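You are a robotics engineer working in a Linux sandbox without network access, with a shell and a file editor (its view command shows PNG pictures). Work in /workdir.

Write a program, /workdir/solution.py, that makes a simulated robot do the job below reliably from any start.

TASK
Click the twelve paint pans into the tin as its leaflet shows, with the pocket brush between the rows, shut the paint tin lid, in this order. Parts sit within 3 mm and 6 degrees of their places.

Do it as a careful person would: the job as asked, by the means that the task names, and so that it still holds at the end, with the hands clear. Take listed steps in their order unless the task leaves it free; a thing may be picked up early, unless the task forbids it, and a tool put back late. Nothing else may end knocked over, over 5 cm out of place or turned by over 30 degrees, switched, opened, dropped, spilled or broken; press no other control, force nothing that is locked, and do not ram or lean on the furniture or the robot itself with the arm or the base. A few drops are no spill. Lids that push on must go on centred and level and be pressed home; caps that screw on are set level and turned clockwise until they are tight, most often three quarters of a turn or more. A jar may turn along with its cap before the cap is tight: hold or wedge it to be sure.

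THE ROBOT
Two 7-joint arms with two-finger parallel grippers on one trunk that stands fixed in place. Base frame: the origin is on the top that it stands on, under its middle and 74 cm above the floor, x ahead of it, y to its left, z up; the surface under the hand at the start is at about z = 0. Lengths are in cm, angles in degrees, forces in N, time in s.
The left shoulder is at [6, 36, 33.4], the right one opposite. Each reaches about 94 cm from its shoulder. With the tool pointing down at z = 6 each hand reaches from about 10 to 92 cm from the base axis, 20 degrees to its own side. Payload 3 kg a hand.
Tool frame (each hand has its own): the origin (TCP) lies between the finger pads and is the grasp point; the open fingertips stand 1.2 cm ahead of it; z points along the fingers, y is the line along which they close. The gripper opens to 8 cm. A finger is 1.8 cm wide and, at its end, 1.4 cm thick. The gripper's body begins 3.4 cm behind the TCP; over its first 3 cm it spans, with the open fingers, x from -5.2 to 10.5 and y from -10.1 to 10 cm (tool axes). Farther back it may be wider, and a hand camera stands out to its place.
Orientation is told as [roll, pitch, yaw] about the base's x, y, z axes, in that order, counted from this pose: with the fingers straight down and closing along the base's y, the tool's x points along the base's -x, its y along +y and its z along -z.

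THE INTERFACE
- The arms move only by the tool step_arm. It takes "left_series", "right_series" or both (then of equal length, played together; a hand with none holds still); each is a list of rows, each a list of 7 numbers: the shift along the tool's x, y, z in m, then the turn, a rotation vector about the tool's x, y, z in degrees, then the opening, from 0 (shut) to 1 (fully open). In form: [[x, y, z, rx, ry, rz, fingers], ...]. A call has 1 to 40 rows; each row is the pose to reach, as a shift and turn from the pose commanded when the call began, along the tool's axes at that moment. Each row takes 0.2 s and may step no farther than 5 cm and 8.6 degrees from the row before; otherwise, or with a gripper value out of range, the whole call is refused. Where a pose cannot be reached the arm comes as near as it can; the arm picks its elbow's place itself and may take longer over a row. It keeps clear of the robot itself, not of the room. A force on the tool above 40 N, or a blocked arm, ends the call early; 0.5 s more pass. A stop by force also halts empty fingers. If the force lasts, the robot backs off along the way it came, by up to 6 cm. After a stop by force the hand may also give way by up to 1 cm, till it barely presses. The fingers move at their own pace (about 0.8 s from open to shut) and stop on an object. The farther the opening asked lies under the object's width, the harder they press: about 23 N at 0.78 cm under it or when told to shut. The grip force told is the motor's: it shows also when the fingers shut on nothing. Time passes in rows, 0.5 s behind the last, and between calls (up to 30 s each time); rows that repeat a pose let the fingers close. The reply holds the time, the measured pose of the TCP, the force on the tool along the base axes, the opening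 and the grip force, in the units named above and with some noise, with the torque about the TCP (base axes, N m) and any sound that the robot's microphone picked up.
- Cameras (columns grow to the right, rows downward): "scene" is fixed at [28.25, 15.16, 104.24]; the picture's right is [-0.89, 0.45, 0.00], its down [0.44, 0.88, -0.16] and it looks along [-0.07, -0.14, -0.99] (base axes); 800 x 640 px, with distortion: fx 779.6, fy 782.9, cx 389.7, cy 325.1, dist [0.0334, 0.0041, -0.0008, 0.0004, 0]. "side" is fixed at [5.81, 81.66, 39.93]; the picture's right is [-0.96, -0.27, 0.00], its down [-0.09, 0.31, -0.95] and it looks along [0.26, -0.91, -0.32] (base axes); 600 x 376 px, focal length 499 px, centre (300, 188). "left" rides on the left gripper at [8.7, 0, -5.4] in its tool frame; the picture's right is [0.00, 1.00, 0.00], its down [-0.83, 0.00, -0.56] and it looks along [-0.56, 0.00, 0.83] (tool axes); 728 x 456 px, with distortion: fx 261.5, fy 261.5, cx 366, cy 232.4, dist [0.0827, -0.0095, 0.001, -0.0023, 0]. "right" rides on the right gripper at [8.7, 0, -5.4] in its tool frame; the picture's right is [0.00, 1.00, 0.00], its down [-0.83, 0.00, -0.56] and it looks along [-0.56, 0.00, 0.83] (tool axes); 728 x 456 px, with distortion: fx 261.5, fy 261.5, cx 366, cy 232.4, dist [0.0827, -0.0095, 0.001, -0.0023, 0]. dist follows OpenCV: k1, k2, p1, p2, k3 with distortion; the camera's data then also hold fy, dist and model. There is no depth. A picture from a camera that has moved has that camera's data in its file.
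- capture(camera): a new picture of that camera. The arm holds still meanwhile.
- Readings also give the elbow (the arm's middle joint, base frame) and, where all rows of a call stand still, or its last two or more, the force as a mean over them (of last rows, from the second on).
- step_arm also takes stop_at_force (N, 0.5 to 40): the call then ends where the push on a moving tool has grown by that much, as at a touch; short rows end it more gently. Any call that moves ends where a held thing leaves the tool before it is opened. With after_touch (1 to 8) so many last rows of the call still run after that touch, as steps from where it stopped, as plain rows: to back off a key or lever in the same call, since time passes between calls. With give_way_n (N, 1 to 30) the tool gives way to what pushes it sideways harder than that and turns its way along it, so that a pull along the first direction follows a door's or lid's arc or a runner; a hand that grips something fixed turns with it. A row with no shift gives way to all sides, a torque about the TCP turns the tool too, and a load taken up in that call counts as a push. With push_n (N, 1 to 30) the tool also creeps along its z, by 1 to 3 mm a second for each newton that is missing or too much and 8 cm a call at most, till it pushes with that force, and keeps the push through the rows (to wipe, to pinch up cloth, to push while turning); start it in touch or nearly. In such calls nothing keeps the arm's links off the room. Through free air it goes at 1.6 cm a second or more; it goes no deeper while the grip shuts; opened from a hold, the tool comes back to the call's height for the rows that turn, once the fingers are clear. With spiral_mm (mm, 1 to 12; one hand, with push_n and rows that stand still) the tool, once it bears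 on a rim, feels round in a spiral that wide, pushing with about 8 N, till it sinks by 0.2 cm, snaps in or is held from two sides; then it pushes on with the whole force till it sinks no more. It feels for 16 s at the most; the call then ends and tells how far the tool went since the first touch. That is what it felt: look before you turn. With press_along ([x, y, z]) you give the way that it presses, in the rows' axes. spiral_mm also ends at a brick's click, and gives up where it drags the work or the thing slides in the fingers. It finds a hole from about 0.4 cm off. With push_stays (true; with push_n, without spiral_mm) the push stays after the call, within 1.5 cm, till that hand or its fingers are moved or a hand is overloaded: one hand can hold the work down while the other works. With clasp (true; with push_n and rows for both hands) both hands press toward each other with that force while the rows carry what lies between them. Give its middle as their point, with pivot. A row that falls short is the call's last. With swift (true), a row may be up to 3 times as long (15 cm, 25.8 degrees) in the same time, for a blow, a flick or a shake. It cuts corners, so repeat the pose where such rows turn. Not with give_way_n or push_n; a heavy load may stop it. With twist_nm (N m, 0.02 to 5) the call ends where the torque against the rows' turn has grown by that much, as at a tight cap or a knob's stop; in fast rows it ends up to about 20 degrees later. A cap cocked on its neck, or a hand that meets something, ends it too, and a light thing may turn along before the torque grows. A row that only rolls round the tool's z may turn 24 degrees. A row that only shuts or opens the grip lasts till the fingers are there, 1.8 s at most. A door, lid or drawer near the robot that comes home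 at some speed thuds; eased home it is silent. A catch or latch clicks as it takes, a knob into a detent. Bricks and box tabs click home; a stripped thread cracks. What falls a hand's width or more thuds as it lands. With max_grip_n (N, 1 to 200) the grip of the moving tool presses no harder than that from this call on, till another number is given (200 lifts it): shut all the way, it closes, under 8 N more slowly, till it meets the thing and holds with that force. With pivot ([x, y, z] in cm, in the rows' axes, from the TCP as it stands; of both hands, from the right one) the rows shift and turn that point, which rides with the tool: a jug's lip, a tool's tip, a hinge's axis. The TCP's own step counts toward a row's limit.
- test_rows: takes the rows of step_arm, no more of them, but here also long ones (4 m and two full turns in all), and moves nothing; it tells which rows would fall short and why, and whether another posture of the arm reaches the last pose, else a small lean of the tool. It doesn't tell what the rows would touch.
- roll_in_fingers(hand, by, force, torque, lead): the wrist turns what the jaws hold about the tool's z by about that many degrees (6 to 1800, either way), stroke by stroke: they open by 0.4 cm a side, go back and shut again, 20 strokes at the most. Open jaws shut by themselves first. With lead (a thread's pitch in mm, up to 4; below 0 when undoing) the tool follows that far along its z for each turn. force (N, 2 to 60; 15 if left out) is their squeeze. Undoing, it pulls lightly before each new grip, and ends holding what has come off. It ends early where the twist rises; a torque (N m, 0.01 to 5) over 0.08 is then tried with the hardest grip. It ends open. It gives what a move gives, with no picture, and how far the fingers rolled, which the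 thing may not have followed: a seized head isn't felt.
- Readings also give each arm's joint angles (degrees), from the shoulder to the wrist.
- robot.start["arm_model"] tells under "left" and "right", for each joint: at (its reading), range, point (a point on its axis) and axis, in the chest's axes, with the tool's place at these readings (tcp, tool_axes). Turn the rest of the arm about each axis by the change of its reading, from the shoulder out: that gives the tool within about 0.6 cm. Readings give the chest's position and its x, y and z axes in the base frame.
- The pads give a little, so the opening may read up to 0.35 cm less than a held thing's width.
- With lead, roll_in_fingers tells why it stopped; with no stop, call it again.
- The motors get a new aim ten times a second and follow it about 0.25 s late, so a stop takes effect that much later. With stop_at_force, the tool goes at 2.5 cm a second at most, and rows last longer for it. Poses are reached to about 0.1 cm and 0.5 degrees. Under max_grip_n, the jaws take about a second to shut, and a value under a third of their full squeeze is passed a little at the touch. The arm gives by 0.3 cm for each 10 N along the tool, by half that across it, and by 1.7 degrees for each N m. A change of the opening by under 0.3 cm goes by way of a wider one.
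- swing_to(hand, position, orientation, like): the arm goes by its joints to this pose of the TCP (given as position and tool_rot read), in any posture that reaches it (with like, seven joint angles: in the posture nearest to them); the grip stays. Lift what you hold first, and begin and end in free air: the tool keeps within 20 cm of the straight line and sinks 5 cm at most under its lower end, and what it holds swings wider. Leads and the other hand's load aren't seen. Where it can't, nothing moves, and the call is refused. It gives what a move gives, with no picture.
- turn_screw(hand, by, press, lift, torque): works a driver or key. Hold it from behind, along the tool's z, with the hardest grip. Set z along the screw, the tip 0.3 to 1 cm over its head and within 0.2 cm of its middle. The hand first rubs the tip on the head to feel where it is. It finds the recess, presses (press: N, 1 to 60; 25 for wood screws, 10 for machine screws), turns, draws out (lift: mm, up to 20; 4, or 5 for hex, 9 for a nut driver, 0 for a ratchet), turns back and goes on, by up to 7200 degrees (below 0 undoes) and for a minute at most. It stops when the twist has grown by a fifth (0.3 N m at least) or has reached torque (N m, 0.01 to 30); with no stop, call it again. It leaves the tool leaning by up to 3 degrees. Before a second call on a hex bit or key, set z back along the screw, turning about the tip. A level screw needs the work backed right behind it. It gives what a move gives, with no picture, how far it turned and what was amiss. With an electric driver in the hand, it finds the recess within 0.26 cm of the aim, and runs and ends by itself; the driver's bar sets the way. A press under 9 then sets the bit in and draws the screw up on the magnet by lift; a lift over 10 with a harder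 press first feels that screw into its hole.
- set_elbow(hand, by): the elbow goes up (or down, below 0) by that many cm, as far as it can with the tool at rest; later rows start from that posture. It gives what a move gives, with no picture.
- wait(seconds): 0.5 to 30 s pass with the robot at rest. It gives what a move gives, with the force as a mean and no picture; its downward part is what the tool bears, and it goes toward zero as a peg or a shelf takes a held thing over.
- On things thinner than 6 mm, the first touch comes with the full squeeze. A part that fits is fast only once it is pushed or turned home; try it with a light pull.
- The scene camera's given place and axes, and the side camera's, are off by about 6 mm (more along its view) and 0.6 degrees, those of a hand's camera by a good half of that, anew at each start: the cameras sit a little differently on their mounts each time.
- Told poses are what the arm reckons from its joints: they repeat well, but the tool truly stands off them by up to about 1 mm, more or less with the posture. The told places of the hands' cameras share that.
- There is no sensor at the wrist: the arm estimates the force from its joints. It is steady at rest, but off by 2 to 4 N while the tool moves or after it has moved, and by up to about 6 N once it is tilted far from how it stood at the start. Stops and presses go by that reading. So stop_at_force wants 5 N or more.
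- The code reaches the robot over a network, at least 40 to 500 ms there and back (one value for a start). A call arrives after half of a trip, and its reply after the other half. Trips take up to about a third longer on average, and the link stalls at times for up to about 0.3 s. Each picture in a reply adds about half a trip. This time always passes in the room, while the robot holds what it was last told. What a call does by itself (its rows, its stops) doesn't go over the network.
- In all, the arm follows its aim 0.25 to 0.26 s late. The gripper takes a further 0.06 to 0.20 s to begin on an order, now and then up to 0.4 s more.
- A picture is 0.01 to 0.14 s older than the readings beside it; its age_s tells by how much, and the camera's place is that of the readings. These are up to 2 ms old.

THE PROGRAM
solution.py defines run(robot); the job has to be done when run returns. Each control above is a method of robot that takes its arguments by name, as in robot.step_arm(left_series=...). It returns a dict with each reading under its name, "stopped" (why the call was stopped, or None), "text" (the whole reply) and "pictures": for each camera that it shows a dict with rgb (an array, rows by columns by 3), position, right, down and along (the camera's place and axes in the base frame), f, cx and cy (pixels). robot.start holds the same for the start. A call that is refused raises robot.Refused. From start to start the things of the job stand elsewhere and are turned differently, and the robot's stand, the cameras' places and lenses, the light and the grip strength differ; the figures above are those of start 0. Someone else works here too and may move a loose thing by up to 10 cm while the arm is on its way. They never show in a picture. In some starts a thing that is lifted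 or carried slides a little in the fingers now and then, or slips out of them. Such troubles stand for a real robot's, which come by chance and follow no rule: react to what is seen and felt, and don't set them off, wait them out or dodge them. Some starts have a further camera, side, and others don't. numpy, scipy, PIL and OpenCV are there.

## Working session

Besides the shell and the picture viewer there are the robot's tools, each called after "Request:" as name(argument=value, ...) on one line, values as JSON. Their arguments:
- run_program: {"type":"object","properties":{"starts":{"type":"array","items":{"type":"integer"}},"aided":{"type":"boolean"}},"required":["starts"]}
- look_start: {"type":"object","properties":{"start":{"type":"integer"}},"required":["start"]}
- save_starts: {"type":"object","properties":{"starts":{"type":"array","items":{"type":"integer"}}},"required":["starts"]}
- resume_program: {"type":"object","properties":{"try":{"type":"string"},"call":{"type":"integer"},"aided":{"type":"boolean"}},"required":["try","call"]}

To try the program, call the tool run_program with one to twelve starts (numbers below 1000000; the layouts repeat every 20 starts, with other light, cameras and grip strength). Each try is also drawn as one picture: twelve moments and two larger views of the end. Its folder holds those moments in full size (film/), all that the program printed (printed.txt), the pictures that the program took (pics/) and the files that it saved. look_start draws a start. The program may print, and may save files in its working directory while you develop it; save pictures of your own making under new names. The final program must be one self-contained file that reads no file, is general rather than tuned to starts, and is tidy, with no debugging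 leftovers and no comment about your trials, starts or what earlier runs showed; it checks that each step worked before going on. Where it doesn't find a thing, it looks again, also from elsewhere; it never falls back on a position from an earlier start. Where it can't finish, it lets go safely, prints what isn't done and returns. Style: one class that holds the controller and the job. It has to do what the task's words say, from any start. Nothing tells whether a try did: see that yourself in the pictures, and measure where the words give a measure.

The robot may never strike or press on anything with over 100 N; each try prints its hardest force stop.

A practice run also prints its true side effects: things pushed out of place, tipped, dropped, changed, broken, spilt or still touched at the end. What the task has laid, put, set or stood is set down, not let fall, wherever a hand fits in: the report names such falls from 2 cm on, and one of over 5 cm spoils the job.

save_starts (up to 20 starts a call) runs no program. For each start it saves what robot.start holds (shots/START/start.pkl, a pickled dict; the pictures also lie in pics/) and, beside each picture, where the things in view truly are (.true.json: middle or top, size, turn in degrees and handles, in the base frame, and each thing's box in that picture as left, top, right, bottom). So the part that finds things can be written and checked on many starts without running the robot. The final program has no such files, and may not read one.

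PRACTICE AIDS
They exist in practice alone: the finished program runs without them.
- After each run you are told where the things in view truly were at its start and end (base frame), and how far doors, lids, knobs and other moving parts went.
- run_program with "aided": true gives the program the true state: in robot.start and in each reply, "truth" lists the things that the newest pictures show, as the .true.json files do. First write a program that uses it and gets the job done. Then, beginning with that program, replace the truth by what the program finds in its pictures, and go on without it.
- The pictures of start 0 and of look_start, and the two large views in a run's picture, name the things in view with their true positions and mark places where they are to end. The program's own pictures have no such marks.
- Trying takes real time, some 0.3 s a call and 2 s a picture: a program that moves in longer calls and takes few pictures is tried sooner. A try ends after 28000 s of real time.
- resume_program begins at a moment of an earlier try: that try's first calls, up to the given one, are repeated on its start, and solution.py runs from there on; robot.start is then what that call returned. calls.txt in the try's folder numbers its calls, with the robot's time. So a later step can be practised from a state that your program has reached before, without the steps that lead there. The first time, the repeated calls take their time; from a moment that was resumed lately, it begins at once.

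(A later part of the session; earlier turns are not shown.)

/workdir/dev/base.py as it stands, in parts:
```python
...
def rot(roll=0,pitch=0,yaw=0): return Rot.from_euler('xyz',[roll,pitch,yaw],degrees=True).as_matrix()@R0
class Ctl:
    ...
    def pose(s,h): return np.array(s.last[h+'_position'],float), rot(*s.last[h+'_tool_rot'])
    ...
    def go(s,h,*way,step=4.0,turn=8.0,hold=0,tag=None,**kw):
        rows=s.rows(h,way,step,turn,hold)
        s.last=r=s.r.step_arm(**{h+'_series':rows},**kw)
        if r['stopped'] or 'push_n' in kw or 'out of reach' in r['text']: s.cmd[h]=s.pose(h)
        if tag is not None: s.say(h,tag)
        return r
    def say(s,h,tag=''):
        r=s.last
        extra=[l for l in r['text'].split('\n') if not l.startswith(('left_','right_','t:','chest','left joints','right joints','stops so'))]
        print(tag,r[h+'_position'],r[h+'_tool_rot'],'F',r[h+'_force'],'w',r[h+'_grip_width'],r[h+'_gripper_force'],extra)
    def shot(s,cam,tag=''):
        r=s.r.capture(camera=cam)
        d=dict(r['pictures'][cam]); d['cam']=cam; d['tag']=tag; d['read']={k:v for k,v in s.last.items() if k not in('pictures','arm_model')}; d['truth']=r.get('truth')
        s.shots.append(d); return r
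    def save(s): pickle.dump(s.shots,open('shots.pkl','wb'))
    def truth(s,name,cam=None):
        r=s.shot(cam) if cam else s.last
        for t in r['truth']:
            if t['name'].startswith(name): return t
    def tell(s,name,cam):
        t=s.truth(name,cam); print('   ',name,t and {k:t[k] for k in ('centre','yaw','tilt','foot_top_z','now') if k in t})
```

Request:
run_program(starts=[0], aided=true)

```text
start 0: the program ran to its end; ended at 136 s after 79 calls; force stops 0; side effects: none; picture: runs/005_start0/film.png
truly, at the start (base frame, cm): pocket brush middle [35.5, -18.5, 1.3], turned -90.0 degrees; yellow paint pan middle [28.0, -12.0, 1.4], turned -94.0 degrees; orange paint pan middle [18.9, 19.7, 1.4], turned 147.0 degrees; red paint pan middle [20.6, -25.4, 1.4], turned 36.0 degrees; pink paint pan middle [30.0, 26.3, 1.4], turned -38.0 degrees; purple paint pan middle [20.2, 13.1, 1.4], turned -98.0 degrees; blue paint pan middle [28.0, -18.0, 1.4], turned -88.0 degrees; teal paint pan middle [28.0, 21.0, 1.4], turned -89.0 degrees; green paint pan middle [20.0, -12.0, 1.4], turned -97.0 degrees; beige paint pan middle [28.0, 15.0, 1.4], turned -95.0 degrees; brown paint pan middle [28.0, -24.0, 1.4], turned -82.0 degrees; grey paint pan middle [20.0, -16.4, 1.4], turned 169.0 degrees; black paint pan middle [20.0, 27.0, 1.4], turned -86.0 degrees; paint tin lid middle [35.3, 1.5, 6.3], turned to 125.0 degrees (shut 0.0, open 125.0); paint tin leaflet middle [56.7, 0.1, 13.3], turned -91.0 degrees; paint tin drawing board middle [30.0, 1.5, 0.7], turned -90.0 degrees
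truly, at the end (base frame, cm): pocket brush middle [35.5, -18.5, 1.3], turned -90.0 degrees; yellow paint pan middle [28.4, 4.9, 1.8], turned -90.0 degrees; orange paint pan middle [18.9, 19.7, 1.4], turned 147.0 degrees; red paint pan middle [20.6, -25.4, 1.4], turned 36.0 degrees; pink paint pan middle [30.0, 26.3, 1.4], turned -38.0 degrees; purple paint pan middle [20.2, 13.1, 1.4], turned -98.0 degrees; blue paint pan middle [28.4, 2.7, 1.8], turned -90.0 degrees; teal paint pan middle [28.0, 21.0, 1.4], turned -89.0 degrees; green paint pan middle [20.0, -12.0, 1.4], turned -97.0 degrees; beige paint pan middle [28.0, 15.0, 1.4], turned -95.0 degrees; brown paint pan middle [28.0, -24.0, 1.4], turned -82.0 degrees; grey paint pan middle [20.0, -16.4, 1.4], turned 169.0 degrees; black paint pan middle [20.0, 27.0, 1.4], turned -86.0 degrees; paint tin lid middle [35.4, 1.6, 6.3], turned to 125.0 degrees (shut 0.0, open 125.0); paint tin middle [25.6, 1.6, 1.4], turned -90.0 degrees; paint tin drawing board middle [30.0, 1.5, 0.7], turned -90.0 degrees
truly, parts that move: paint tin lid turns from 0 (shut) to 125 (open) degrees: 125 at the start, 125 to 125 on the way, 125 at the end
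.0] F [2.0, -1.3, -0.4] w 0.0 18.2 []
    blue {'centre': [28.4, 2.7, 1.8], 'yaw': -90.0, 'tilt': 0, 'foot_top_z': [1.2, 2.3]}
dn 3.92 [28.34, 1.17, 3.93] [9.8, 0.2, 0.1] F [1.0, 0.8, -2.1] w 0.0 18.1 []
dn 3.84 [28.35, 1.17, 3.83] [9.8, 0.2, 0.1] F [0.3, -1.6, -0.6] w 0.0 17.9 []
dn 3.76 [28.33, 1.15, 3.74] [9.8, 0.2, 0.1] F [0.5, 0.2, -2.1] w 0.0 18.5 []
dn 3.68 [28.33, 1.15, 3.74] [9.8, 0.2, 0.1] F [0.5, -0.1, -1.8] w 0.0 17.9 []
dn 3.60 [28.32, 1.18, 3.64] [9.8, 0.2, 0.1] F [-0.3, -0.5, -3.0] w 0.0 17.5 []
dn 3.52 [28.33, 1.19, 3.53] [9.8, 0.2, 0.1] F [1.4, 0.3, -2.1] w 0.0 17.9 []
dn 3.44 [28.39, 1.28, 3.43] [9.8, 0.2, 0.1] F [1.1, -0.3, -1.5] w 0.0 17.9 []
dn 3.36 [28.39, 1.28, 3.41] [9.9, 0.2, 0.1] F [0.3, -0.1, 0.5] w 0.0 18.2 []
dn 3.28 [28.39, 1.28, 3.39] [9.9, 0.2, 0.1] F [-0.3, 0.1, 3.6] w 0.0 17.7 []
dn 3.20 [28.39, 1.29, 3.39] [9.9, 0.2, 0.1] F [-0.2, 0.2, 3.6] w 0.0 17.8 []
dn 3.12 [28.4, 1.29, 3.38] [10.0, 0.2, 0.1] F [-1.3, 0.0, 6.4] w 0.0 18.7 []
dn 3.04 [28.4, 1.28, 3.39] [10.0, 0.2, 0.1] F [-2.5, -0.8, 9.1] w 0.0 18.0 []
dn 2.96 [28.4, 1.28, 3.39] [10.0, 0.2, 0.1] F [-2.3, -0.2, 9.0] w 0.0 18.5 []
up [28.31, 1.25, 5.96] [9.8, 0.2, 0.2] F [-0.4, 0.1, -1.9] w 0.0 17.9 []
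    blue {'centre': [28.4, 2.7, 1.8], 'yaw': -90.0, 'tilt': 0, 'foot_top_z': [1.2, 2.3]}
dn 3.92 [28.33, 4.06, 3.89] [-10.1, 0.1, -0.3] F [0.2, 1.0, -1.5] w 0.0 18.3 []
dn 3.84 [28.31, 4.06, 3.82] [-10.1, 0.1, -0.3] F [2.0, -0.5, -2.4] w 0.0 18.0 []
dn 3.76 [28.31, 4.07, 3.75] [-10.1, 0.1, -0.3] F [2.1, -0.4, -1.3] w 0.0 18.4 []
dn 3.68 [28.32, 4.08, 3.73] [-10.0, 0.1, -0.3] F [0.9, -0.4, 1.6] w 0.0 17.9 []
dn 3.60 [28.32, 4.08, 3.73] [-10.0, 0.1, -0.3] F [0.9, -0.1, 1.3] w 0.0 17.5 []
dn 3.52 [28.32, 4.11, 3.72] [-10.0, 0.1, -0.3] F [0.3, -0.5, 4.3] w 0.0 18.0 []
dn 3.44 [28.32, 4.1, 3.7] [-9.8, 0.1, -0.2] F [-0.2, 0.6, 7.5] w 0.0 18.3 []
dn 3.36 [28.32, 4.1, 3.7] [-9.8, 0.1, -0.2] F [0.0, 0.6, 7.2] w 0.0 17.7 []
dn 3.28 [28.31, 4.09, 3.67] [-9.8, 0.1, -0.2] F [-0.1, 0.0, 10.8] w 0.0 18.1 []
dn 3.20 [28.31, 4.1, 3.66] [-9.7, 0.1, -0.2] F [-0.6, -1.2, 13.6] w 0.0 17.9 []
dn 3.12 [28.32, 4.11, 3.65] [-9.7, 0.1, -0.2] F [-1.1, -1.4, 17.2] w 0.0 18.1 []
dn 3.04 [28.32, 4.11, 3.65] [-9.7, 0.1, -0.2] F [-1.2, -1.1, 17.0] w 0.0 17.7 []
dn 2.96 [28.32, 4.12, 3.64] [-9.6, 0.1, -0.2] F [-2.5, -2.3, 19.8] w 0.0 18.0 []
up [28.34, 3.98, 5.92] [-10.1, 0.1, -0.2] F [1.7, -0.6, -1.4] w 0.0 18.2 []
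    blue {'centre': [28.4, 2.7, 1.8], 'yaw': -90.0, 'tilt': 0, 'foot_top_z': [1.2, 2.3]}
```

```bash
cd /workdir; head -45 $(ls -d runs/*|tail -1)/printed.txt | cut -c1-160
```

```text
at [28.03, -12.01, 2.72] [-0.1, 0.1, -4.0] F [0.9, 2.4, -0.4] w 3.36 0.0 []
hover [28.33, 4.84, 3.59] [-0.1, -0.1, 0.0] F [0.7, -1.1, -1.2] w 1.79 22.7 []
open [28.33, 4.84, 3.59] [-0.1, -0.1, 0.0] F [1.0, -0.8, -0.9] w 2.59 0.0 []
    yellow {'centre': [28.3, 4.8, 1.8], 'yaw': -90.0, 'tilt': 0, 'foot_top_z': [1.2, 2.3]}
dn 3.72 [28.31, 4.81, 3.71] [-0.1, -0.1, 0.0] F [1.0, 2.0, -0.7] w 0.0 18.5 []
dn 3.64 [28.29, 4.81, 3.62] [-0.1, -0.1, 0.0] F [1.2, 0.8, -0.4] w 0.0 18.0 []
dn 3.56 [28.29, 4.81, 3.61] [-0.1, -0.1, 0.0] F [1.5, 0.9, 0.0] w 0.0 17.7 []
dn 3.48 [28.31, 4.82, 3.53] [-0.1, -0.1, 0.0] F [1.1, 2.1, 1.0] w 0.0 17.8 []
dn 3.40 [28.32, 4.83, 3.52] [-0.1, -0.1, 0.0] F [0.6, 1.7, 2.9] w 0.0 18.1 []
dn 3.32 [28.34, 4.85, 3.51] [-0.1, -0.1, 0.0] F [0.3, 1.0, 5.6] w 0.0 17.8 []
dn 3.24 [28.36, 4.86, 3.5] [-0.1, -0.1, 0.0] F [-0.2, -1.2, 8.5] w 0.0 18.2 []
dn 3.16 [28.38, 4.87, 3.53] [-0.1, -0.1, 0.0] F [-0.2, -1.0, 8.2] w 0.0 18.3 []
dn 3.08 [28.38, 4.87, 3.52] [0.1, -0.2, 0.0] F [0.1, -0.7, 10.3] w 0.0 18.2 []
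dn 3.00 [28.39, 4.87, 3.51] [0.1, -0.2, 0.0] F [-0.1, -2.3, 12.6] w 0.0 18.7 []
dn 2.92 [28.39, 4.88, 3.51] [0.1, -0.2, 0.0] F [-0.4, -3.2, 14.6] w 0.0 17.8 []
up [28.3, 4.82, 5.93] [-0.1, -0.1, 0.0] F [1.9, -2.7, -1.8] w 0.0 18.6 []
    yellow {'centre': [28.3, 4.9, 1.8], 'yaw': -90.0, 'tilt': 0, 'foot_top_z': [1.2, 2.3]}
at [28.02, -17.98, 2.72] [-0.2, -0.1, 1.9] F [3.1, 1.0, -1.1] w 3.39 0.1 []
hover [28.27, 2.6, 3.62] [0.1, 0.0, 0.0] F [1.5, 0.7, -2.8] w 1.79 23.0 []
open [28.27, 2.59, 3.61] [0.0, 0.0, 0.0] F [2.1, 0.3, -2.8] w 2.59 0.0 []
    blue {'centre': [28.3, 2.7, 1.8], 'yaw': -90.0, 'tilt': 0, 'foot_top_z': [1.2, 2.3]}
dn 3.72 [28.3, 2.61, 3.77] [0.1, 0.0, 0.0] F [-0.8, 0.1, -0.6] w 0.0 18.1 []
dn 3.64 [28.31, 2.62, 3.66] [0.1, 0.0, 0.0] F [-2.4, -1.0, -0.7] w 0.0 18.0 []
dn 3.56 [28.31, 2.6, 3.56] [0.1, 0.0, 0.0] F [-0.6, -0.9, -1.7] w 0.0 18.5 []
dn 3.48 [28.31, 2.61, 3.51] [0.1, 0.0, 0.0] F [0.7, 0.4, -0.8] w 0.0 18.2 []
dn 3.40 [28.31, 2.61, 3.51] [0.1, 0.0, 0.0] F [0.9, -0.2, 0.5] w 0.0 17.9 []
dn 3.32 [28.32, 2.61, 3.52] [0.1, 0.0, 0.0] F [0.1, -1.0, 3.7] w 0.0 18.3 []
dn 3.24 [28.33, 2.62, 3.51] [0.1, 0.0, 0.0] F [0.2, -2.2, 7.5] w 0.0 18.3 []
dn 3.16 [28.33, 2.62, 3.51] [0.1, 0.0, 0.0] F [0.2, -2.3, 7.5] w 0.0 18.6 []
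dn 3.08 [28.34, 2.63, 3.5] [0.1, 0.0, 0.0] F [-1.0, -2.3, 9.9] w 0.0 18.3 []
dn 3.00 [28.35, 2.64, 3.49] [0.2, 0.0, 0.0] F [-1.6, -2.6, 12.9] w 0.0 18.0 []
dn 2.92 [28.36, 2.63, 3.49] [0.3, 0.0, -0.1] F [-2.0, -0.4, 15.2] w 0.0 17.9 []
dn 2.84 [28.37, 2.63, 3.49] [0.3, 0.0, -0.1] F [-1.6, 0.4, 16.0] w 0.0 18.7 []
dn 2.76 [28.37, 2.63, 3.47] [0.3, 0.0, -0.1] F [-1.8, -1.0, 18.8] w 0.0 17.9 []
dn 2.68 [28.39, 2.64, 3.47] [0.3, 0.0, -0.1] F [-2.3, -1.6, 21.3] w 0.0 17.5 []
dn 2.60 [28.39, 2.65, 3.47] [0.3, -0.1, -0.1] F [-1.7, -3.5, 24.3] w 0.0 18.4 []
up [28.27, 2.55, 5.95] [0.1, 0.0, 0.0] F [2.0, -1.3, -0.4] w 0.0 18.2 []
    blue {'centre': [28.4, 2.7, 1.8], 'yaw': -90.0, 'tilt': 0, 'foot_top_z': [1.2, 2.3]}
dn 3.92 [28.34, 1.17, 3.93] [9.8, 0.2, 0.1] F [1.0, 0.8, -2.1] w 0.0 18.1 []
dn 3.84 [28.35, 1.17, 3.83] [9.8, 0.2, 0.1] F [0.3, -1.6, -0.6] w 0.0 17.9 []
dn 3.76 [28.33, 1.15, 3.74] [9.8, 0.2, 0.1] F [0.5, 0.2, -2.1] w 0.0 18.5 []
dn 3.68 [28.33, 1.15, 3.74] [9.8, 0.2, 0.1] F [0.5, -0.1, -1.8] w 0.0 17.9 []
dn 3.60 [28.32, 1.18, 3.64] [9.8, 0.2, 0.1] F [-0.3, -0.5, -3.0] w 0.0 17.5 []
dn 3.52 [28.33, 1.19, 3.53] [9.8, 0.2, 0.1] F [1.4, 0.3, -2.1] w 0.0 17.9 []
dn 3.44 [28.39, 1.28, 3.43] [9.8, 0.2, 0.1] F [1.1, -0.3, -1.5] w 0.0 17.9 []
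```

```bash
cd /workdir; python3 - <<'E'
s=open('dev/base.py').read()
s=s.replace("if tag is not None: s.say(h,tag)","if tag is not None or 'heard' in r['text'] or r['stopped']: s.say(h,tag)")
s=s.replace("        r=s.r.capture(camera=cam)\n","        r=s.r.capture(camera=cam)\n        if r['text']!='taken': print('capture:',r['text'])\n")
s=s.replace("'F',r[h+'_force'],'w',r[h+'_grip_width'],r[h+'_gripper_force'],extra","'F',r[h+'_force'],'w',r[h+'_grip_width'],*extra")
open('dev/base.py','w').write(s)
E
cat > dev/e5.py <<'E'
def run(robot):
    c=Ctl(robot)
    h='right'
    c.go(h,([30,-14,20],rot()))
    def pick(name,x,y,yaw,z):
        c.go(h,([x,y,8],rot(0,0,yaw),0.42),([x,y,z],None,None,1.5),hold=2,tag='at')
        c.go(h,(None,None,0),hold=3)
        c.go(h,([x,y,8],None),hold=1)
    def drop(name,X,Y,z=3.6):
        c.go(h,([X,Y,8],rot()),([X,Y,z],None,None,1.5),hold=2,tag='hover')
        c.go(h,(None,None,0.33),hold=3,tag='open')
        c.tell(name,h)
    def ramp(X,Y,zs,R=rot()):
        for z in zs: c.go(h,([X,Y,z],R),hold=3,tag='z %.2f'%z)
    X,Y=28.3,1.5+3.33
    pick('yellow',28,-12,-4,2.75); drop('yellow',X,Y)
    c.go(h,([X,Y,3.1],None),hold=2); c.go(h,(None,None,0),hold=3,tag='regrip')
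    ramp(X,Y,[3.2,3.3,3.45,3.6,3.9]); c.tell('yellow',h)
    ramp(X,Y,[3.4,3.25,3.15,3.05,2.95,2.85,2.7,2.55,2.4,2.25,2.7,3.0,3.1,3.2,3.3,3.45,3.6,3.8]); c.tell('yellow',h)
    drop('yellow',X,Y,3.5)
    c.go(h,([X,Y,5],None,0.33),(None,None,0),hold=4)
    ramp(X,Y,[3.6,3.3,3.0,2.8,2.6,2.4,2.25,5]);c.tell('yellow',h)
    c.go(h,(None,None,0.33),hold=4)
    c.go(h,([X,Y,3.1],None),hold=2); c.go(h,(None,None,0),hold=3,tag='regrip')
    ramp(X,Y,[3.2,3.3,3.45,3.6,3.9]); c.tell('yellow',h)
    c.save()
E
cat dev/base.py dev/e5.py > solution.py
```

```text
(no output)
```

Request:
run_program(starts=[0], aided=true)

```text
start 0: the program ran to its end; ended at 93 s after 56 calls; force stops 0; side effects: tin yellow is still touched; picture: runs/006_start0/film.png
truly, at the start (base frame, cm): pocket brush middle [35.5, -18.5, 1.3], turned -90.0 degrees; yellow paint pan middle [28.0, -12.0, 1.4], turned -94.0 degrees; orange paint pan middle [18.9, 19.7, 1.4], turned 147.0 degrees; red paint pan middle [20.6, -25.4, 1.4], turned 36.0 degrees; pink paint pan middle [30.0, 26.3, 1.4], turned -38.0 degrees; purple paint pan middle [20.2, 13.1, 1.4], turned -98.0 degrees; blue paint pan middle [28.0, -18.0, 1.4], turned -88.0 degrees; teal paint pan middle [28.0, 21.0, 1.4], turned -89.0 degrees; green paint pan middle [20.0, -12.0, 1.4], turned -97.0 degrees; beige paint pan middle [28.0, 15.0, 1.4], turned -95.0 degrees; brown paint pan middle [28.0, -24.0, 1.4], turned -82.0 degrees; grey paint pan middle [20.0, -16.4, 1.4], turned 169.0 degrees; black paint pan middle [20.0, 27.0, 1.4], turned -86.0 degrees; paint tin lid middle [35.3, 1.5, 6.3], turned to 125.0 degrees (shut 0.0, open 125.0); paint tin leaflet middle [56.7, 0.1, 13.3], turned -91.0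 degrees; paint tin drawing board middle [30.0, 1.5, 0.7], turned -90.0 degrees
truly, at the end (base frame, cm): pocket brush middle [35.5, -18.5, 1.3], turned -90.0 degrees; yellow paint pan middle [28.3, 4.8, 2.5], turned -90.0 degrees; orange paint pan middle [18.9, 19.7, 1.4], turned 147.0 degrees; red paint pan middle [20.6, -25.4, 1.4], turned 36.0 degrees; pink paint pan middle [30.0, 26.3, 1.4], turned -38.0 degrees; purple paint pan middle [20.2, 13.1, 1.4], turned -98.0 degrees; blue paint pan middle [28.0, -18.0, 1.4], turned -88.0 degrees; teal paint pan middle [28.0, 21.0, 1.4], turned -89.0 degrees; green paint pan middle [20.0, -12.0, 1.4], turned -97.0 degrees; beige paint pan middle [28.0, 15.0, 1.4], turned -95.0 degrees; brown paint pan middle [28.0, -24.0, 1.4], turned -82.0 degrees; grey paint pan middle [20.0, -16.4, 1.4], turned 169.0 degrees; black paint pan middle [20.0, 27.0, 1.4], turned -86.0 degrees; paint tin lid middle [35.3, 1.6, 6.3], turned to 125.0 degrees (shut 0.0, open 125.0); paint tin drawing board middle [30.0, 1.5, 0.7], turned -90.0 degrees; paint tin middle [25.5, 1.6, 1.4], turned -90.0 degrees
truly, parts that move: paint tin lid turns from 0 (shut) to 125 (open) degrees: 125 at the start, 125 to 125 on the way, 125 at the end
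 0.1] F [0.9, -0.9, 0.5] w 1.79
z 2.95 [28.33, 4.82, 3.07] [0.0, -0.1, 0.0] F [0.9, -1.0, 1.1] w 1.79
z 2.85 [28.35, 4.86, 3.06] [0.1, -0.2, 0.1] F [0.8, -2.1, 3.2] w 1.79
z 2.70 [28.34, 4.85, 3.05] [0.1, -0.2, 0.1] F [1.3, -2.2, 5.4] w 1.79
z 2.55 [28.34, 4.86, 3.04] [0.2, -0.2, 0.1] F [-0.1, -3.2, 10.3] w 1.79
z 2.40 [28.34, 4.9, 3.05] [0.1, -0.2, 0.1] F [-0.7, -3.4, 14.4] w 1.79
z 2.25 [28.36, 4.92, 3.04] [0.1, -0.2, 0.1] F [-0.8, -4.5, 20.7] w 1.79
z 2.70 [28.36, 4.9, 3.07] [0.1, -0.2, 0.1] F [1.9, -1.1, 6.5] w 1.79
z 3.00 [28.33, 4.86, 3.09] [0.1, -0.2, 0.1] F [1.7, 1.0, 1.6] w 1.79
z 3.10 [28.33, 4.84, 3.07] [0.0, -0.1, 0.0] F [0.7, 0.0, -1.1] w 1.79
z 3.20 [28.33, 4.84, 3.17] [0.0, -0.1, 0.0] F [1.8, -1.0, -1.1] w 1.79
z 3.30 [28.34, 4.85, 3.28] [0.0, -0.1, 0.0] F [1.0, 0.1, -1.7] w 1.79
z 3.45 [28.35, 4.85, 3.46] [0.0, -0.1, 0.0] F [1.8, -0.7, -0.1] w 1.79
z 3.60 [28.35, 4.86, 3.56] [0.0, -0.1, 0.0] F [2.1, -0.8, -0.2] w 1.79
z 3.80 [28.33, 4.87, 3.81] [0.0, -0.1, 0.0] F [1.3, -2.2, -1.8] w 1.79
    yellow {'centre': [28.3, 4.8, 2.5], 'yaw': -90.0, 'tilt': 0, 'foot_top_z': [1.9, 3.0]}
hover [28.39, 4.83, 3.48] [0.0, -0.1, 0.1] F [0.0, 0.1, -0.4] w 1.79
open [28.39, 4.83, 3.48] [0.0, -0.1, 0.0] F [-0.5, -0.3, -0.4] w 2.59
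    yellow {'centre': [28.3, 4.8, 1.8], 'yaw': -90.0, 'tilt': 0, 'foot_top_z': [1.2, 2.3]}
z 3.60 [28.31, 4.83, 3.63] [0.1, -0.1, 0.0] F [1.4, -1.5, -2.0] w 0.0
z 3.30 [28.35, 4.87, 3.53] [0.1, -0.2, 0.1] F [0.6, -2.6, 3.6] w 0.0
z 3.00 [28.35, 4.9, 3.5] [0.2, -0.2, 0.1] F [1.0, -4.1, 10.8] w 0.0
z 2.80 [28.36, 4.92, 3.49] [0.2, -0.2, 0.1] F [0.7, -5.0, 17.0] w 0.0
z 2.60 [28.35, 4.94, 3.45] [0.2, -0.3, 0.1] F [-0.8, -6.1, 22.6] w 0.0
z 2.40 [28.36, 4.97, 3.44] [0.1, -0.3, 0.1] F [-2.1, -8.0, 27.8] w 0.0
z 2.25 [28.36, 4.97, 3.44] [0.2, -0.3, 0.1] F [-1.7, -6.7, 29.7] w 0.0
z 5.00 [28.28, 4.83, 4.95] [0.0, -0.1, 0.0] F [1.7, 1.7, 0.1] w 0.0
    yellow {'centre': [28.3, 4.9, 1.8], 'yaw': -90.0, 'tilt': 0, 'foot_top_z': [1.2, 2.3]}
regrip [28.3, 4.83, 3.09] [0.1, -0.1, 0.0] F [1.6, 0.3, -1.3] w 1.79
z 3.20 [28.29, 4.86, 3.17] [0.1, -0.1, 0.0] F [0.6, 0.7, -1.5] w 1.79
z 3.30 [28.29, 4.85, 3.27] [0.1, -0.1, 0.0] F [0.4, 0.0, -2.5] w 1.79
z 3.45 [28.3, 4.85, 3.47] [0.1, -0.1, 0.0] F [0.8, -0.5, -1.6] w 1.79
z 3.60 [28.27, 4.86, 3.56] [0.1, -0.1, 0.0] F [1.4, -1.0, -1.2] w 1.79
z 3.90 [28.29, 4.85, 3.84] [0.0, -0.1, 0.0] F [0.3, 1.1, -2.1] w 1.79
    yellow {'centre': [28.3, 4.8, 2.5], 'yaw': -90.0, 'tilt': 0, 'foot_top_z': [2.0, 3.1]}
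```

```bash
cd /workdir; head -17 $(ls -d runs/*|tail -1)/printed.txt | cut -c1-160; grep -c heard $(ls -d runs/*|tail -1)/printed.txt; sed -n 8,22p runs/004_start0/calls.txt | head -3
```

```text
at [28.03, -12.03, 2.74] [0.1, 0.0, -4.1] F [1.0, 1.9, 0.2] w 3.36
hover [28.32, 4.84, 3.61] [0.0, -0.1, 0.1] F [-1.0, -0.9, -1.1] w 1.79
open [28.32, 4.83, 3.61] [0.0, -0.1, 0.0] F [-0.6, -0.7, -1.0] w 2.59
    yellow {'centre': [28.3, 4.8, 1.8], 'yaw': -90.0, 'tilt': 0, 'foot_top_z': [1.2, 2.3]}
regrip [28.36, 4.85, 3.11] [0.0, -0.1, 0.0] F [1.7, -1.0, -0.8] w 1.79
z 3.20 [28.35, 4.84, 3.17] [0.0, -0.1, 0.0] F [1.6, 0.2, -1.0] w 1.79
z 3.30 [28.33, 4.86, 3.28] [0.0, -0.1, 0.0] F [-0.1, 1.2, -1.1] w 1.79
z 3.45 [28.34, 4.85, 3.43] [0.0, -0.1, 0.0] F [1.9, 0.3, -0.9] w 1.79
z 3.60 [28.34, 4.84, 3.61] [0.0, -0.1, 0.0] F [2.1, 0.6, -0.8] w 1.79
z 3.90 [28.33, 4.84, 3.86] [0.0, -0.1, 0.0] F [0.0, -1.3, -0.6] w 1.79
    yellow {'centre': [28.3, 4.8, 2.5], 'yaw': -90.0, 'tilt': 0, 'foot_top_z': [2.0, 3.1]}
z 3.40 [28.33, 4.85, 3.41] [0.0, -0.1, 0.0] F [1.5, 0.0, -0.3] w 1.79
z 3.25 [28.35, 4.84, 3.26] [0.0, -0.1, 0.0] F [0.9, -0.3, -1.5] w 1.79
z 3.15 [28.33, 4.84, 3.15] [0.0, -0.1, 0.1] F [1.0, -0.3, -2.3] w 1.79
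z 3.05 [28.33, 4.82, 3.08] [0.0, -0.1, 0.1] F [0.9, -0.9, 0.5] w 1.79
z 2.95 [28.33, 4.82, 3.07] [0.0, -0.1, 0.0] F [0.9, -1.0, 1.1] w 1.79
z 2.85 [28.35, 4.86, 3.06] [0.1, -0.2, 0.1] F [0.8, -2.1, 3.2] w 1.79
0
8 12.3 s capture
9 14.1 s step_arm
10 15.8 s step_arm
```

```bash
cd /workdir; cat > dev/e6.py <<'E'
def run(robot):
    c=Ctl(robot)
    h='right'
    c.go(h,([30,-14,20],rot()))
    def pick(name,x,y,yaw,z):
        c.go(h,([x,y,8],rot(0,0,yaw),0.42),([x,y,z],None,None,1.5),hold=2,tag='at')
        c.go(h,(None,None,0),hold=3)
        c.go(h,([x,y,8],None),hold=1)
    def drop(name,X,Y,z=3.6):
        c.go(h,([X,Y,8],rot()),([X,Y,z],None,None,1.5),hold=2,tag='hover')
        c.go(h,(None,None,0.33),hold=3,tag='open')
        c.tell(name,h)
    def ramp(X,Y,zs,R=rot()):
        for z in zs: c.go(h,([X,Y,z],R),hold=3,tag='z %.2f'%z)
    X,Y=22.7,1.5+3.33
    pick('green',20,-12,-7,2.75); drop('green',X,Y)
    c.go(h,([X,Y,5],None,0.33),(None,None,0),hold=4)
    ramp(X,Y,[3.8,3.7,3.6,3.5,3.4,3.3,3.2,3.1,3.0,2.8,5]);c.tell('green',h)
    c.go(h,(None,None,0.33),hold=4)
    c.go(h,([X,Y,3.1],None),hold=2); c.go(h,(None,None,0),hold=3,tag='regrip')
    ramp(X,Y,[3.2,3.3,3.45,3.6,3.9,4.3]); c.tell('green',h)
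    ramp(X,Y,[3.4,3.25,3.15,3.05,2.95,2.85,2.7,2.55]); c.tell('green',h)
    c.go(h,(None,None,0.33),hold=3,tag='open')
    c.go(h,([X,Y,7],None),hold=1)
    X,Y=22.7,1.5-1.11
    pick('brown',28,-24,8,2.75); drop('brown',X+0.15,Y+0.15)
    c.go(h,([X,Y,6],None,0.33),(None,None,0),hold=4); c.shot(h)
    ramp(X,Y,[4.0,3.8,3.6,3.4,3.2,3.0,2.8,6]);c.tell('brown',h)
    c.save()
E
cat dev/base.py dev/e6.py > solution.py
```

```text
(no output)
```

Request:
run_program(starts=[0], aided=true)

```text
start 0: the program ran to its end; ended at 100 s after 58 calls; force stops 0; side effects: none; picture: runs/007_start0/film.png
truly, at the start (base frame, cm): pocket brush middle [35.5, -18.5, 1.3], turned -90.0 degrees; yellow paint pan middle [28.0, -12.0, 1.4], turned -94.0 degrees; orange paint pan middle [18.9, 19.7, 1.4], turned 147.0 degrees; red paint pan middle [20.6, -25.4, 1.4], turned 36.0 degrees; pink paint pan middle [30.0, 26.3, 1.4], turned -38.0 degrees; purple paint pan middle [20.2, 13.1, 1.4], turned -98.0 degrees; blue paint pan middle [28.0, -18.0, 1.4], turned -88.0 degrees; teal paint pan middle [28.0, 21.0, 1.4], turned -89.0 degrees; green paint pan middle [20.0, -12.0, 1.4], turned -97.0 degrees; beige paint pan middle [28.0, 15.0, 1.4], turned -95.0 degrees; brown paint pan middle [28.0, -24.0, 1.4], turned -82.0 degrees; grey paint pan middle [20.0, -16.4, 1.4], turned 169.0 degrees; black paint pan middle [20.0, 27.0, 1.4], turned -86.0 degrees; paint tin lid middle [35.3, 1.5, 6.3], turned to 125.0 degrees (shut 0.0, open 125.0); paint tin leaflet middle [56.7, 0.1, 13.3], turned -91.0 degrees; paint tin drawing board middle [30.0, 1.5, 0.7], turned -90.0 degrees
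truly, at the end (base frame, cm): pocket brush middle [35.5, -18.5, 1.3], turned -90.0 degrees; yellow paint pan middle [28.0, -12.0, 1.4], turned -94.0 degrees; orange paint pan middle [18.9, 19.7, 1.4], turned 147.0 degrees; red paint pan middle [20.6, -25.4, 1.4], turned 36.0 degrees; pink paint pan middle [30.0, 26.3, 1.4], turned -38.0 degrees; purple paint pan middle [20.2, 13.1, 1.4], turned -98.0 degrees; blue paint pan middle [28.0, -18.0, 1.4], turned -88.0 degrees; teal paint pan middle [28.0, 21.0, 1.4], turned -89.0 degrees; green paint pan middle [22.8, 4.9, 1.9], turned -90.0 degrees; beige paint pan middle [28.0, 15.0, 1.4], turned -95.0 degrees; brown paint pan middle [22.8, 0.4, 1.9], turned -90.0 degrees; grey paint pan middle [20.1, -16.4, 1.4], turned 171.0 degrees; black paint pan middle [20.0, 27.0, 1.4], turned -86.0 degrees; paint tin lid middle [35.2, 1.5, 6.8], turned to 125.0 degrees (shut 0.0, open 125.0); paint tin middle [25.6, 1.5, 1.6], turned -90.0 degrees; paint tin drawing board middle [30.0, 1.5, 0.7], turned -90.0 degrees
truly, parts that move: paint tin lid turns from 0 (shut) to 125 (open) degrees: 125 at the start, 125 to 125 on the way, 125 at the end
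 green {'centre': [22.7, 4.9, 1.8], 'yaw': -90.0, 'tilt': 0, 'foot_top_z': [1.2, 2.3]}
regrip [22.63, 4.81, 3.04] [-0.1, -0.1, 0.1] F [-0.1, -0.5, -1.3] w 1.79
z 3.20 [22.66, 4.81, 3.09] [-0.1, 0.0, 0.1] F [2.0, 0.7, -2.7] w 1.79
z 3.30 [22.64, 4.8, 3.24] [0.0, 0.1, 0.1] F [1.9, 0.2, -2.8] w 1.79
z 3.45 [22.67, 4.85, 3.38] [0.0, 0.1, 0.1] F [0.6, 0.1, -2.3] w 1.79
z 3.60 [22.75, 4.82, 3.58] [0.1, 0.1, 0.1] F [0.4, -2.0, -3.1] w 1.79
z 3.90 [22.73, 4.84, 3.8] [0.0, 0.1, 0.1] F [0.9, 0.1, -4.0] w 1.79
z 4.30 [22.68, 4.86, 4.3] [0.0, 0.1, 0.1] F [1.3, 1.1, -5.4] w 1.79
    green {'centre': [22.7, 4.9, 3.0], 'yaw': -90.0, 'tilt': 0, 'foot_top_z': [2.5, 3.6]}
z 3.40 [22.73, 4.81, 3.43] [0.1, -0.1, 0.1] F [1.3, -1.7, -1.7] w 1.79
z 3.25 [22.71, 4.81, 3.36] [0.1, -0.3, 0.1] F [1.0, -1.3, -1.5] w 1.79
z 3.15 [22.72, 4.82, 3.26] [0.1, -0.4, 0.1] F [-1.3, -1.7, -0.2] w 1.79
z 3.05 [22.72, 4.83, 3.25] [0.0, -0.4, 0.1] F [-1.4, -1.2, 1.5] w 1.79
z 2.95 [22.71, 4.87, 3.12] [-0.1, -0.4, 0.1] F [-3.2, -1.3, 3.3] w 1.79
z 2.85 [22.71, 4.87, 3.11] [-0.1, -0.4, 0.1] F [-3.0, -1.9, 5.3] w 1.79
z 2.70 [22.72, 4.88, 3.11] [-0.1, -0.3, 0.1] F [-2.9, -3.0, 11.0] w 1.79
z 2.55 [22.72, 4.89, 3.1] [-0.1, -0.3, 0.0] F [-2.6, -3.6, 14.1] w 1.79
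    green {'centre': [22.8, 4.9, 1.9], 'yaw': -90.0, 'tilt': 2, 'foot_top_z': [1.3, 2.5]}
open [22.71, 4.88, 3.14] [0.0, -0.2, 0.0] F [1.1, -1.4, -1.0] w 2.59
at [27.98, -24.0, 2.76] [0.1, 0.0, 8.0] F [1.7, -0.7, -1.4] w 3.39
hover [22.88, 0.55, 7.28] [0.2, 0.1, 0.0] F [1.1, -1.6, -2.8] w 1.79 right hand out of reach, approached as far as the arm can: row 8 (row 8: the arm would meet the robot's body; short by 0.7 cm and 0.0 degrees)
open [22.88, 0.52, 7.27] [0.2, 0.1, 0.0] F [1.1, -1.4, -2.2] w 2.59
    brown {'centre': [22.8, 0.4, 2.1], 'yaw': -90.0, 'tilt': 2, 'foot_top_z': [1.5, 2.7]}
z 4.00 [22.68, 0.36, 3.95] [-0.2, -0.1, 0.1] F [1.3, 1.2, 0.7] w 0.0
z 3.80 [22.67, 0.35, 3.79] [-0.1, -0.1, 0.1] F [-0.2, 0.3, 1.3] w 0.0
z 3.60 [22.64, 0.36, 3.65] [-0.1, -0.2, 0.1] F [0.2, 1.5, 0.6] w 0.0 heard: snap
z 3.40 [22.64, 0.36, 3.64] [-0.2, -0.3, 0.1] F [-1.5, -0.4, 8.2] w 0.0
z 3.20 [22.64, 0.36, 3.63] [-0.1, -0.4, 0.1] F [-3.1, -2.2, 14.2] w 0.0
z 3.00 [22.64, 0.37, 3.63] [-0.1, -0.5, 0.1] F [-4.3, -2.9, 20.9] w 0.0
z 2.80 [22.65, 0.38, 3.62] [-0.1, -0.5, 0.1] F [-4.2, -3.3, 23.3] w 0.0
z 6.00 [22.69, 0.36, 5.94] [-0.2, -0.1, 0.1] F [0.5, 0.3, -1.9] w 0.0
    brown {'centre': [22.8, 0.4, 1.9], 'yaw': -90.0, 'tilt': 2, 'foot_top_z': [1.3, 2.5]}
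```

```bash
cd /workdir; head -18 $(ls -d runs/*|tail -1)/printed.txt | cut -c1-160
```

```text
at [20.05, -12.0, 3.06] [-0.7, -0.3, -7.0] F [0.7, 2.2, 23.4] w 3.33
hover [22.73, 4.78, 3.59] [-0.1, -0.1, 0.1] F [0.6, 0.8, -1.7] w 1.79
open [22.73, 4.78, 3.59] [-0.1, -0.1, 0.1] F [1.3, 0.2, -1.3] w 2.59
    green {'centre': [22.7, 4.8, 1.9], 'yaw': -90.0, 'tilt': 0, 'foot_top_z': [1.3, 2.4]}
z 3.80 [22.7, 4.86, 3.82] [-0.1, -0.1, 0.1] F [1.7, 1.0, -1.6] w 0.0
z 3.70 [22.72, 4.83, 3.69] [-0.1, -0.1, 0.1] F [1.0, 0.7, -2.0] w 0.0
z 3.60 [22.7, 4.83, 3.59] [-0.1, -0.1, 0.1] F [1.8, -0.8, -1.4] w 0.0 heard: snap
z 3.50 [22.69, 4.83, 3.54] [-0.1, 0.0, 0.1] F [1.1, 1.0, 1.7] w 0.0
z 3.40 [22.7, 4.83, 3.54] [-0.1, 0.0, 0.1] F [0.7, 0.4, 3.4] w 0.0
z 3.30 [22.72, 4.83, 3.53] [-0.1, 0.0, 0.1] F [0.6, -0.5, 6.8] w 0.0
z 3.20 [22.73, 4.83, 3.53] [0.0, 0.0, 0.1] F [-0.3, -1.2, 9.8] w 0.0
z 3.10 [22.73, 4.84, 3.53] [0.0, 0.0, 0.1] F [-0.1, -2.0, 12.9] w 0.0
z 3.00 [22.73, 4.86, 3.53] [0.0, 0.0, 0.1] F [-0.1, -3.8, 16.3] w 0.0
z 2.80 [22.74, 4.88, 3.52] [0.0, 0.0, 0.1] F [-0.8, -4.9, 20.9] w 0.0
z 5.00 [22.72, 4.88, 4.91] [-0.1, -0.1, 0.1] F [1.5, -1.9, -1.4] w 0.0
    green {'centre': [22.7, 4.9, 1.8], 'yaw': -90.0, 'tilt': 0, 'foot_top_z': [1.2, 2.3]}
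regrip [22.63, 4.81, 3.04] [-0.1, -0.1, 0.1] F [-0.1, -0.5, -1.3] w 1.79
z 3.20 [22.66, 4.81, 3.09] [-0.1, 0.0, 0.1] F [2.0, 0.7, -2.7] w 1.79
```

```bash
cd /workdir; cat > dev/e7.py <<'E'
def run(robot):
    c=Ctl(robot)
    def test(h,*way):
        p0,Q0=c.cmd[h]
        rows=[[*map(float,Q0.T@(np.array(p)-p0)/100),*map(float,Rot.from_matrix(Q0.T@Q).as_rotvec(degrees=True)),0.4] for p,Q in way]
        return robot.test_rows(**{h+'_series':rows})
    c.go('left',([59,19.6,29],None),([40,36,26],None))
    h='right'
    c.go(h,([30,-14,14],rot()))
    r=test(h,([22.8,0.5,8],rot()),([22.8,0.5,3.6],rot())); print({k:v for k,v in r.items() if k!='truth'})
    r=test(h,([28,0.5,8],rot()),([28,0.5,3.6],rot())); print({k:v for k,v in r.items() if k!='truth'})
    r=test(h,([18,0.5,8],rot()),([18,0.5,3.6],rot()),([28,0.5,3.6],rot())); print({k:v for k,v in r.items() if k!='truth'})
    r=test(h,([20,-27,8],rot()),([20,-27,2.7],rot())); print({k:v for k,v in r.items() if k!='truth'})
    r=test(h,([30,-14,8],rot(0,0,90)),([20,-27,8],rot(0,0,180)),([20,-27,2.7],rot(0,0,180))); print({k:v for k,v in r.items() if k!='truth'})
E
cat dev/base.py dev/e7.py > solution.py
```

```text
(no output)
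```

Request:
run_program(starts=[0])

```text
start 0: the program ran to its end; ended at 7 s after 7 calls; force stops 0; side effects: none; picture: runs/008_start0/film.png
truly, at the start (base frame, cm): pocket brush middle [35.5, -18.5, 1.3], turned -90.0 degrees; yellow paint pan middle [28.0, -12.0, 1.4], turned -94.0 degrees; orange paint pan middle [18.9, 19.7, 1.4], turned 147.0 degrees; red paint pan middle [20.6, -25.4, 1.4], turned 36.0 degrees; pink paint pan middle [30.0, 26.3, 1.4], turned -38.0 degrees; purple paint pan middle [20.2, 13.1, 1.4], turned -98.0 degrees; blue paint pan middle [28.0, -18.0, 1.4], turned -88.0 degrees; teal paint pan middle [28.0, 21.0, 1.4], turned -89.0 degrees; green paint pan middle [20.0, -12.0, 1.4], turned -97.0 degrees; beige paint pan middle [28.0, 15.0, 1.4], turned -95.0 degrees; brown paint pan middle [28.0, -24.0, 1.4], turned -82.0 degrees; grey paint pan middle [20.0, -16.4, 1.4], turned 169.0 degrees; black paint pan middle [20.0, 27.0, 1.4], turned -86.0 degrees; paint tin lid middle [35.3, 1.5, 6.3], turned to 125.0 degrees (shut 0.0, open 125.0); paint tin leaflet middle [56.7, 0.1, 13.3], turned -91.0 degrees; paint tin drawing board middle [30.0, 1.5, 0.7], turned -90.0 degrees
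truly, at the end (base frame, cm): pocket brush middle [35.5, -18.5, 1.3], turned -90.0 degrees; yellow paint pan middle [28.0, -12.0, 1.4], turned -94.0 degrees; orange paint pan middle [18.9, 19.7, 1.4], turned 147.0 degrees; red paint pan middle [20.6, -25.4, 1.4], turned 36.0 degrees; pink paint pan middle [30.0, 26.3, 1.4], turned -38.0 degrees; purple paint pan middle [20.2, 13.1, 1.4], turned -98.0 degrees; blue paint pan middle [28.0, -18.0, 1.4], turned -88.0 degrees; teal paint pan middle [28.0, 21.0, 1.4], turned -89.0 degrees; green paint pan middle [20.0, -12.0, 1.4], turned -97.0 degrees; beige paint pan middle [28.0, 15.0, 1.4], turned -95.0 degrees; brown paint pan middle [28.0, -24.0, 1.4], turned -82.0 degrees; grey paint pan middle [20.0, -16.4, 1.4], turned 169.0 degrees; black paint pan middle [20.0, 27.0, 1.4], turned -86.0 degrees; paint tin lid middle [35.3, 1.5, 6.3], turned to 125.0 degrees (shut 0.0, open 125.0); paint tin drawing board middle [30.0, 1.5, 0.7], turned -90.0 degrees; paint tin middle [25.5, 1.5, 1.4], turned -90.0 degrees
truly, parts that move: paint tin lid turns from 0 (shut) to 125 (open) degrees: 125 at the start, 125 to 125 on the way, 125 at the end
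{'stopped': None, 'text': 'every row is in reach', 'every row is in reach': '', 'pictures': {}}
{'stopped': None, 'text': 'every row is in reach', 'every row is in reach': '', 'pictures': {}}
{'stopped': None, 'text': 'every row is in reach', 'every row is in reach': '', 'pictures': {}}
{'stopped': None, 'text': 'right hand would fall short: row 1, 2 (row 1: joint 4 at its end (1 is at the shoulder); short by 10.4 cm and 0.0 degrees; no clear posture reaches the last pose from here; it does with the tool turned by [-21.0, 21.0, 0.0] degrees about the base axes)', 'right hand would fall short': 'row 1, 2 (row 1: joint 4 at its end (1 is at the shoulder); short by 10.4 cm and 0.0 degrees; no clear posture reaches the last pose from here; it does with the tool turned by [-21.0, 21.0, 0.0] degrees about the base axes)', 'pictures': {}}
{'stopped': None, 'text': 'right hand would fall short: row 2, 3 (row 2: joint 4 at its end (1 is at the shoulder); short by 8.7 cm and 46.0 degrees; another posture of the arm reaches the last pose)', 'right hand would fall short': 'row 2, 3 (row 2: joint 4 at its end (1 is at the shoulder); short by 8.7 cm and 46.0 degrees; another posture of the arm reaches the last pose)', 'pictures': {}}
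```

```bash
cd /workdir; cat > dev/e8.py <<'E'
def run(robot):
    c=Ctl(robot)
    h='right'
    c.go(h,([30,-14,20],rot()))
    def pick(t):
        x,y,z=t['centre']; yaw=(t['yaw']+180)%180-90; top=t['foot_top_z'][1]-(0.08 if t['tilt']>2 else 0)
        c.go(h,([x,y,5],rot(0,0,yaw),0.4),([x,y,top+0.85],None,None,0.7),hold=2)
        c.go(h,(None,None,0),hold=3)
        c.go(h,([x,y,5],None))
    pick(c.truth('yellow',h))
    X,Y=28.3,1.5+1.11
    for dx,dy in [(0,1.1),(1.0,0),(0,0)]:
        c.go(h,([X+dx,Y+dy,5],rot()),([X+dx,Y+dy,3.8],None),hold=1)
        c.go(h,([X+dx,Y+dy,2.8],None,None,0.2),hold=3,tag='touch');c.go(h,([X+dx,Y+dy,5],None))
    for dx,dy,a in [(0,0,0),(.1,0,0),(-.1,0,0),(.2,0,0),(-.2,0,0),(.3,0,0),(-.3,0,0),(0,.1,0),(0,-.1,0),(0,.2,0),(0,-.2,0),(0,.3,0),(0,-.3,0),(0,0,4),(0,0,8),(.15,.15,0),(-.15,-.15,0)]:
        c.go(h,([X+dx,Y+dy,5],rot(0,0,a)),([X+dx,Y+dy,3.6],None,None,0.7),hold=2)
        p=c.pose(h)[0]
        c.go(h,(None,None,0.33),hold=3)
        t=c.truth('yellow',h); T=c.truth('paint tin lid')['pivot']
        print((dx,dy,a),'tcp',p,'pan',t['centre'],t['yaw'],t['tilt'],t['foot_top_z'],'pivot',T)
        if t['foot_top_z'][1]>2.35:
            c.go(h,([X+dx,Y+dy,5],None),(None,None,0),hold=3)
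            c.go(h,([X+dx,Y+dy,3.0],None,None,0.3),hold=2); p=c.pose(h)[0]
            c.go(h,([X+dx,Y+dy,5],None))
            t=c.truth('yellow',h)
            print('     pressed','tcp',p,'pan',t['centre'],t['yaw'],t['tilt'],t['foot_top_z'])
        pick(t)
    c.save()
E
cat dev/base.py dev/e8.py > solution.py
```

```text
(no output)
```

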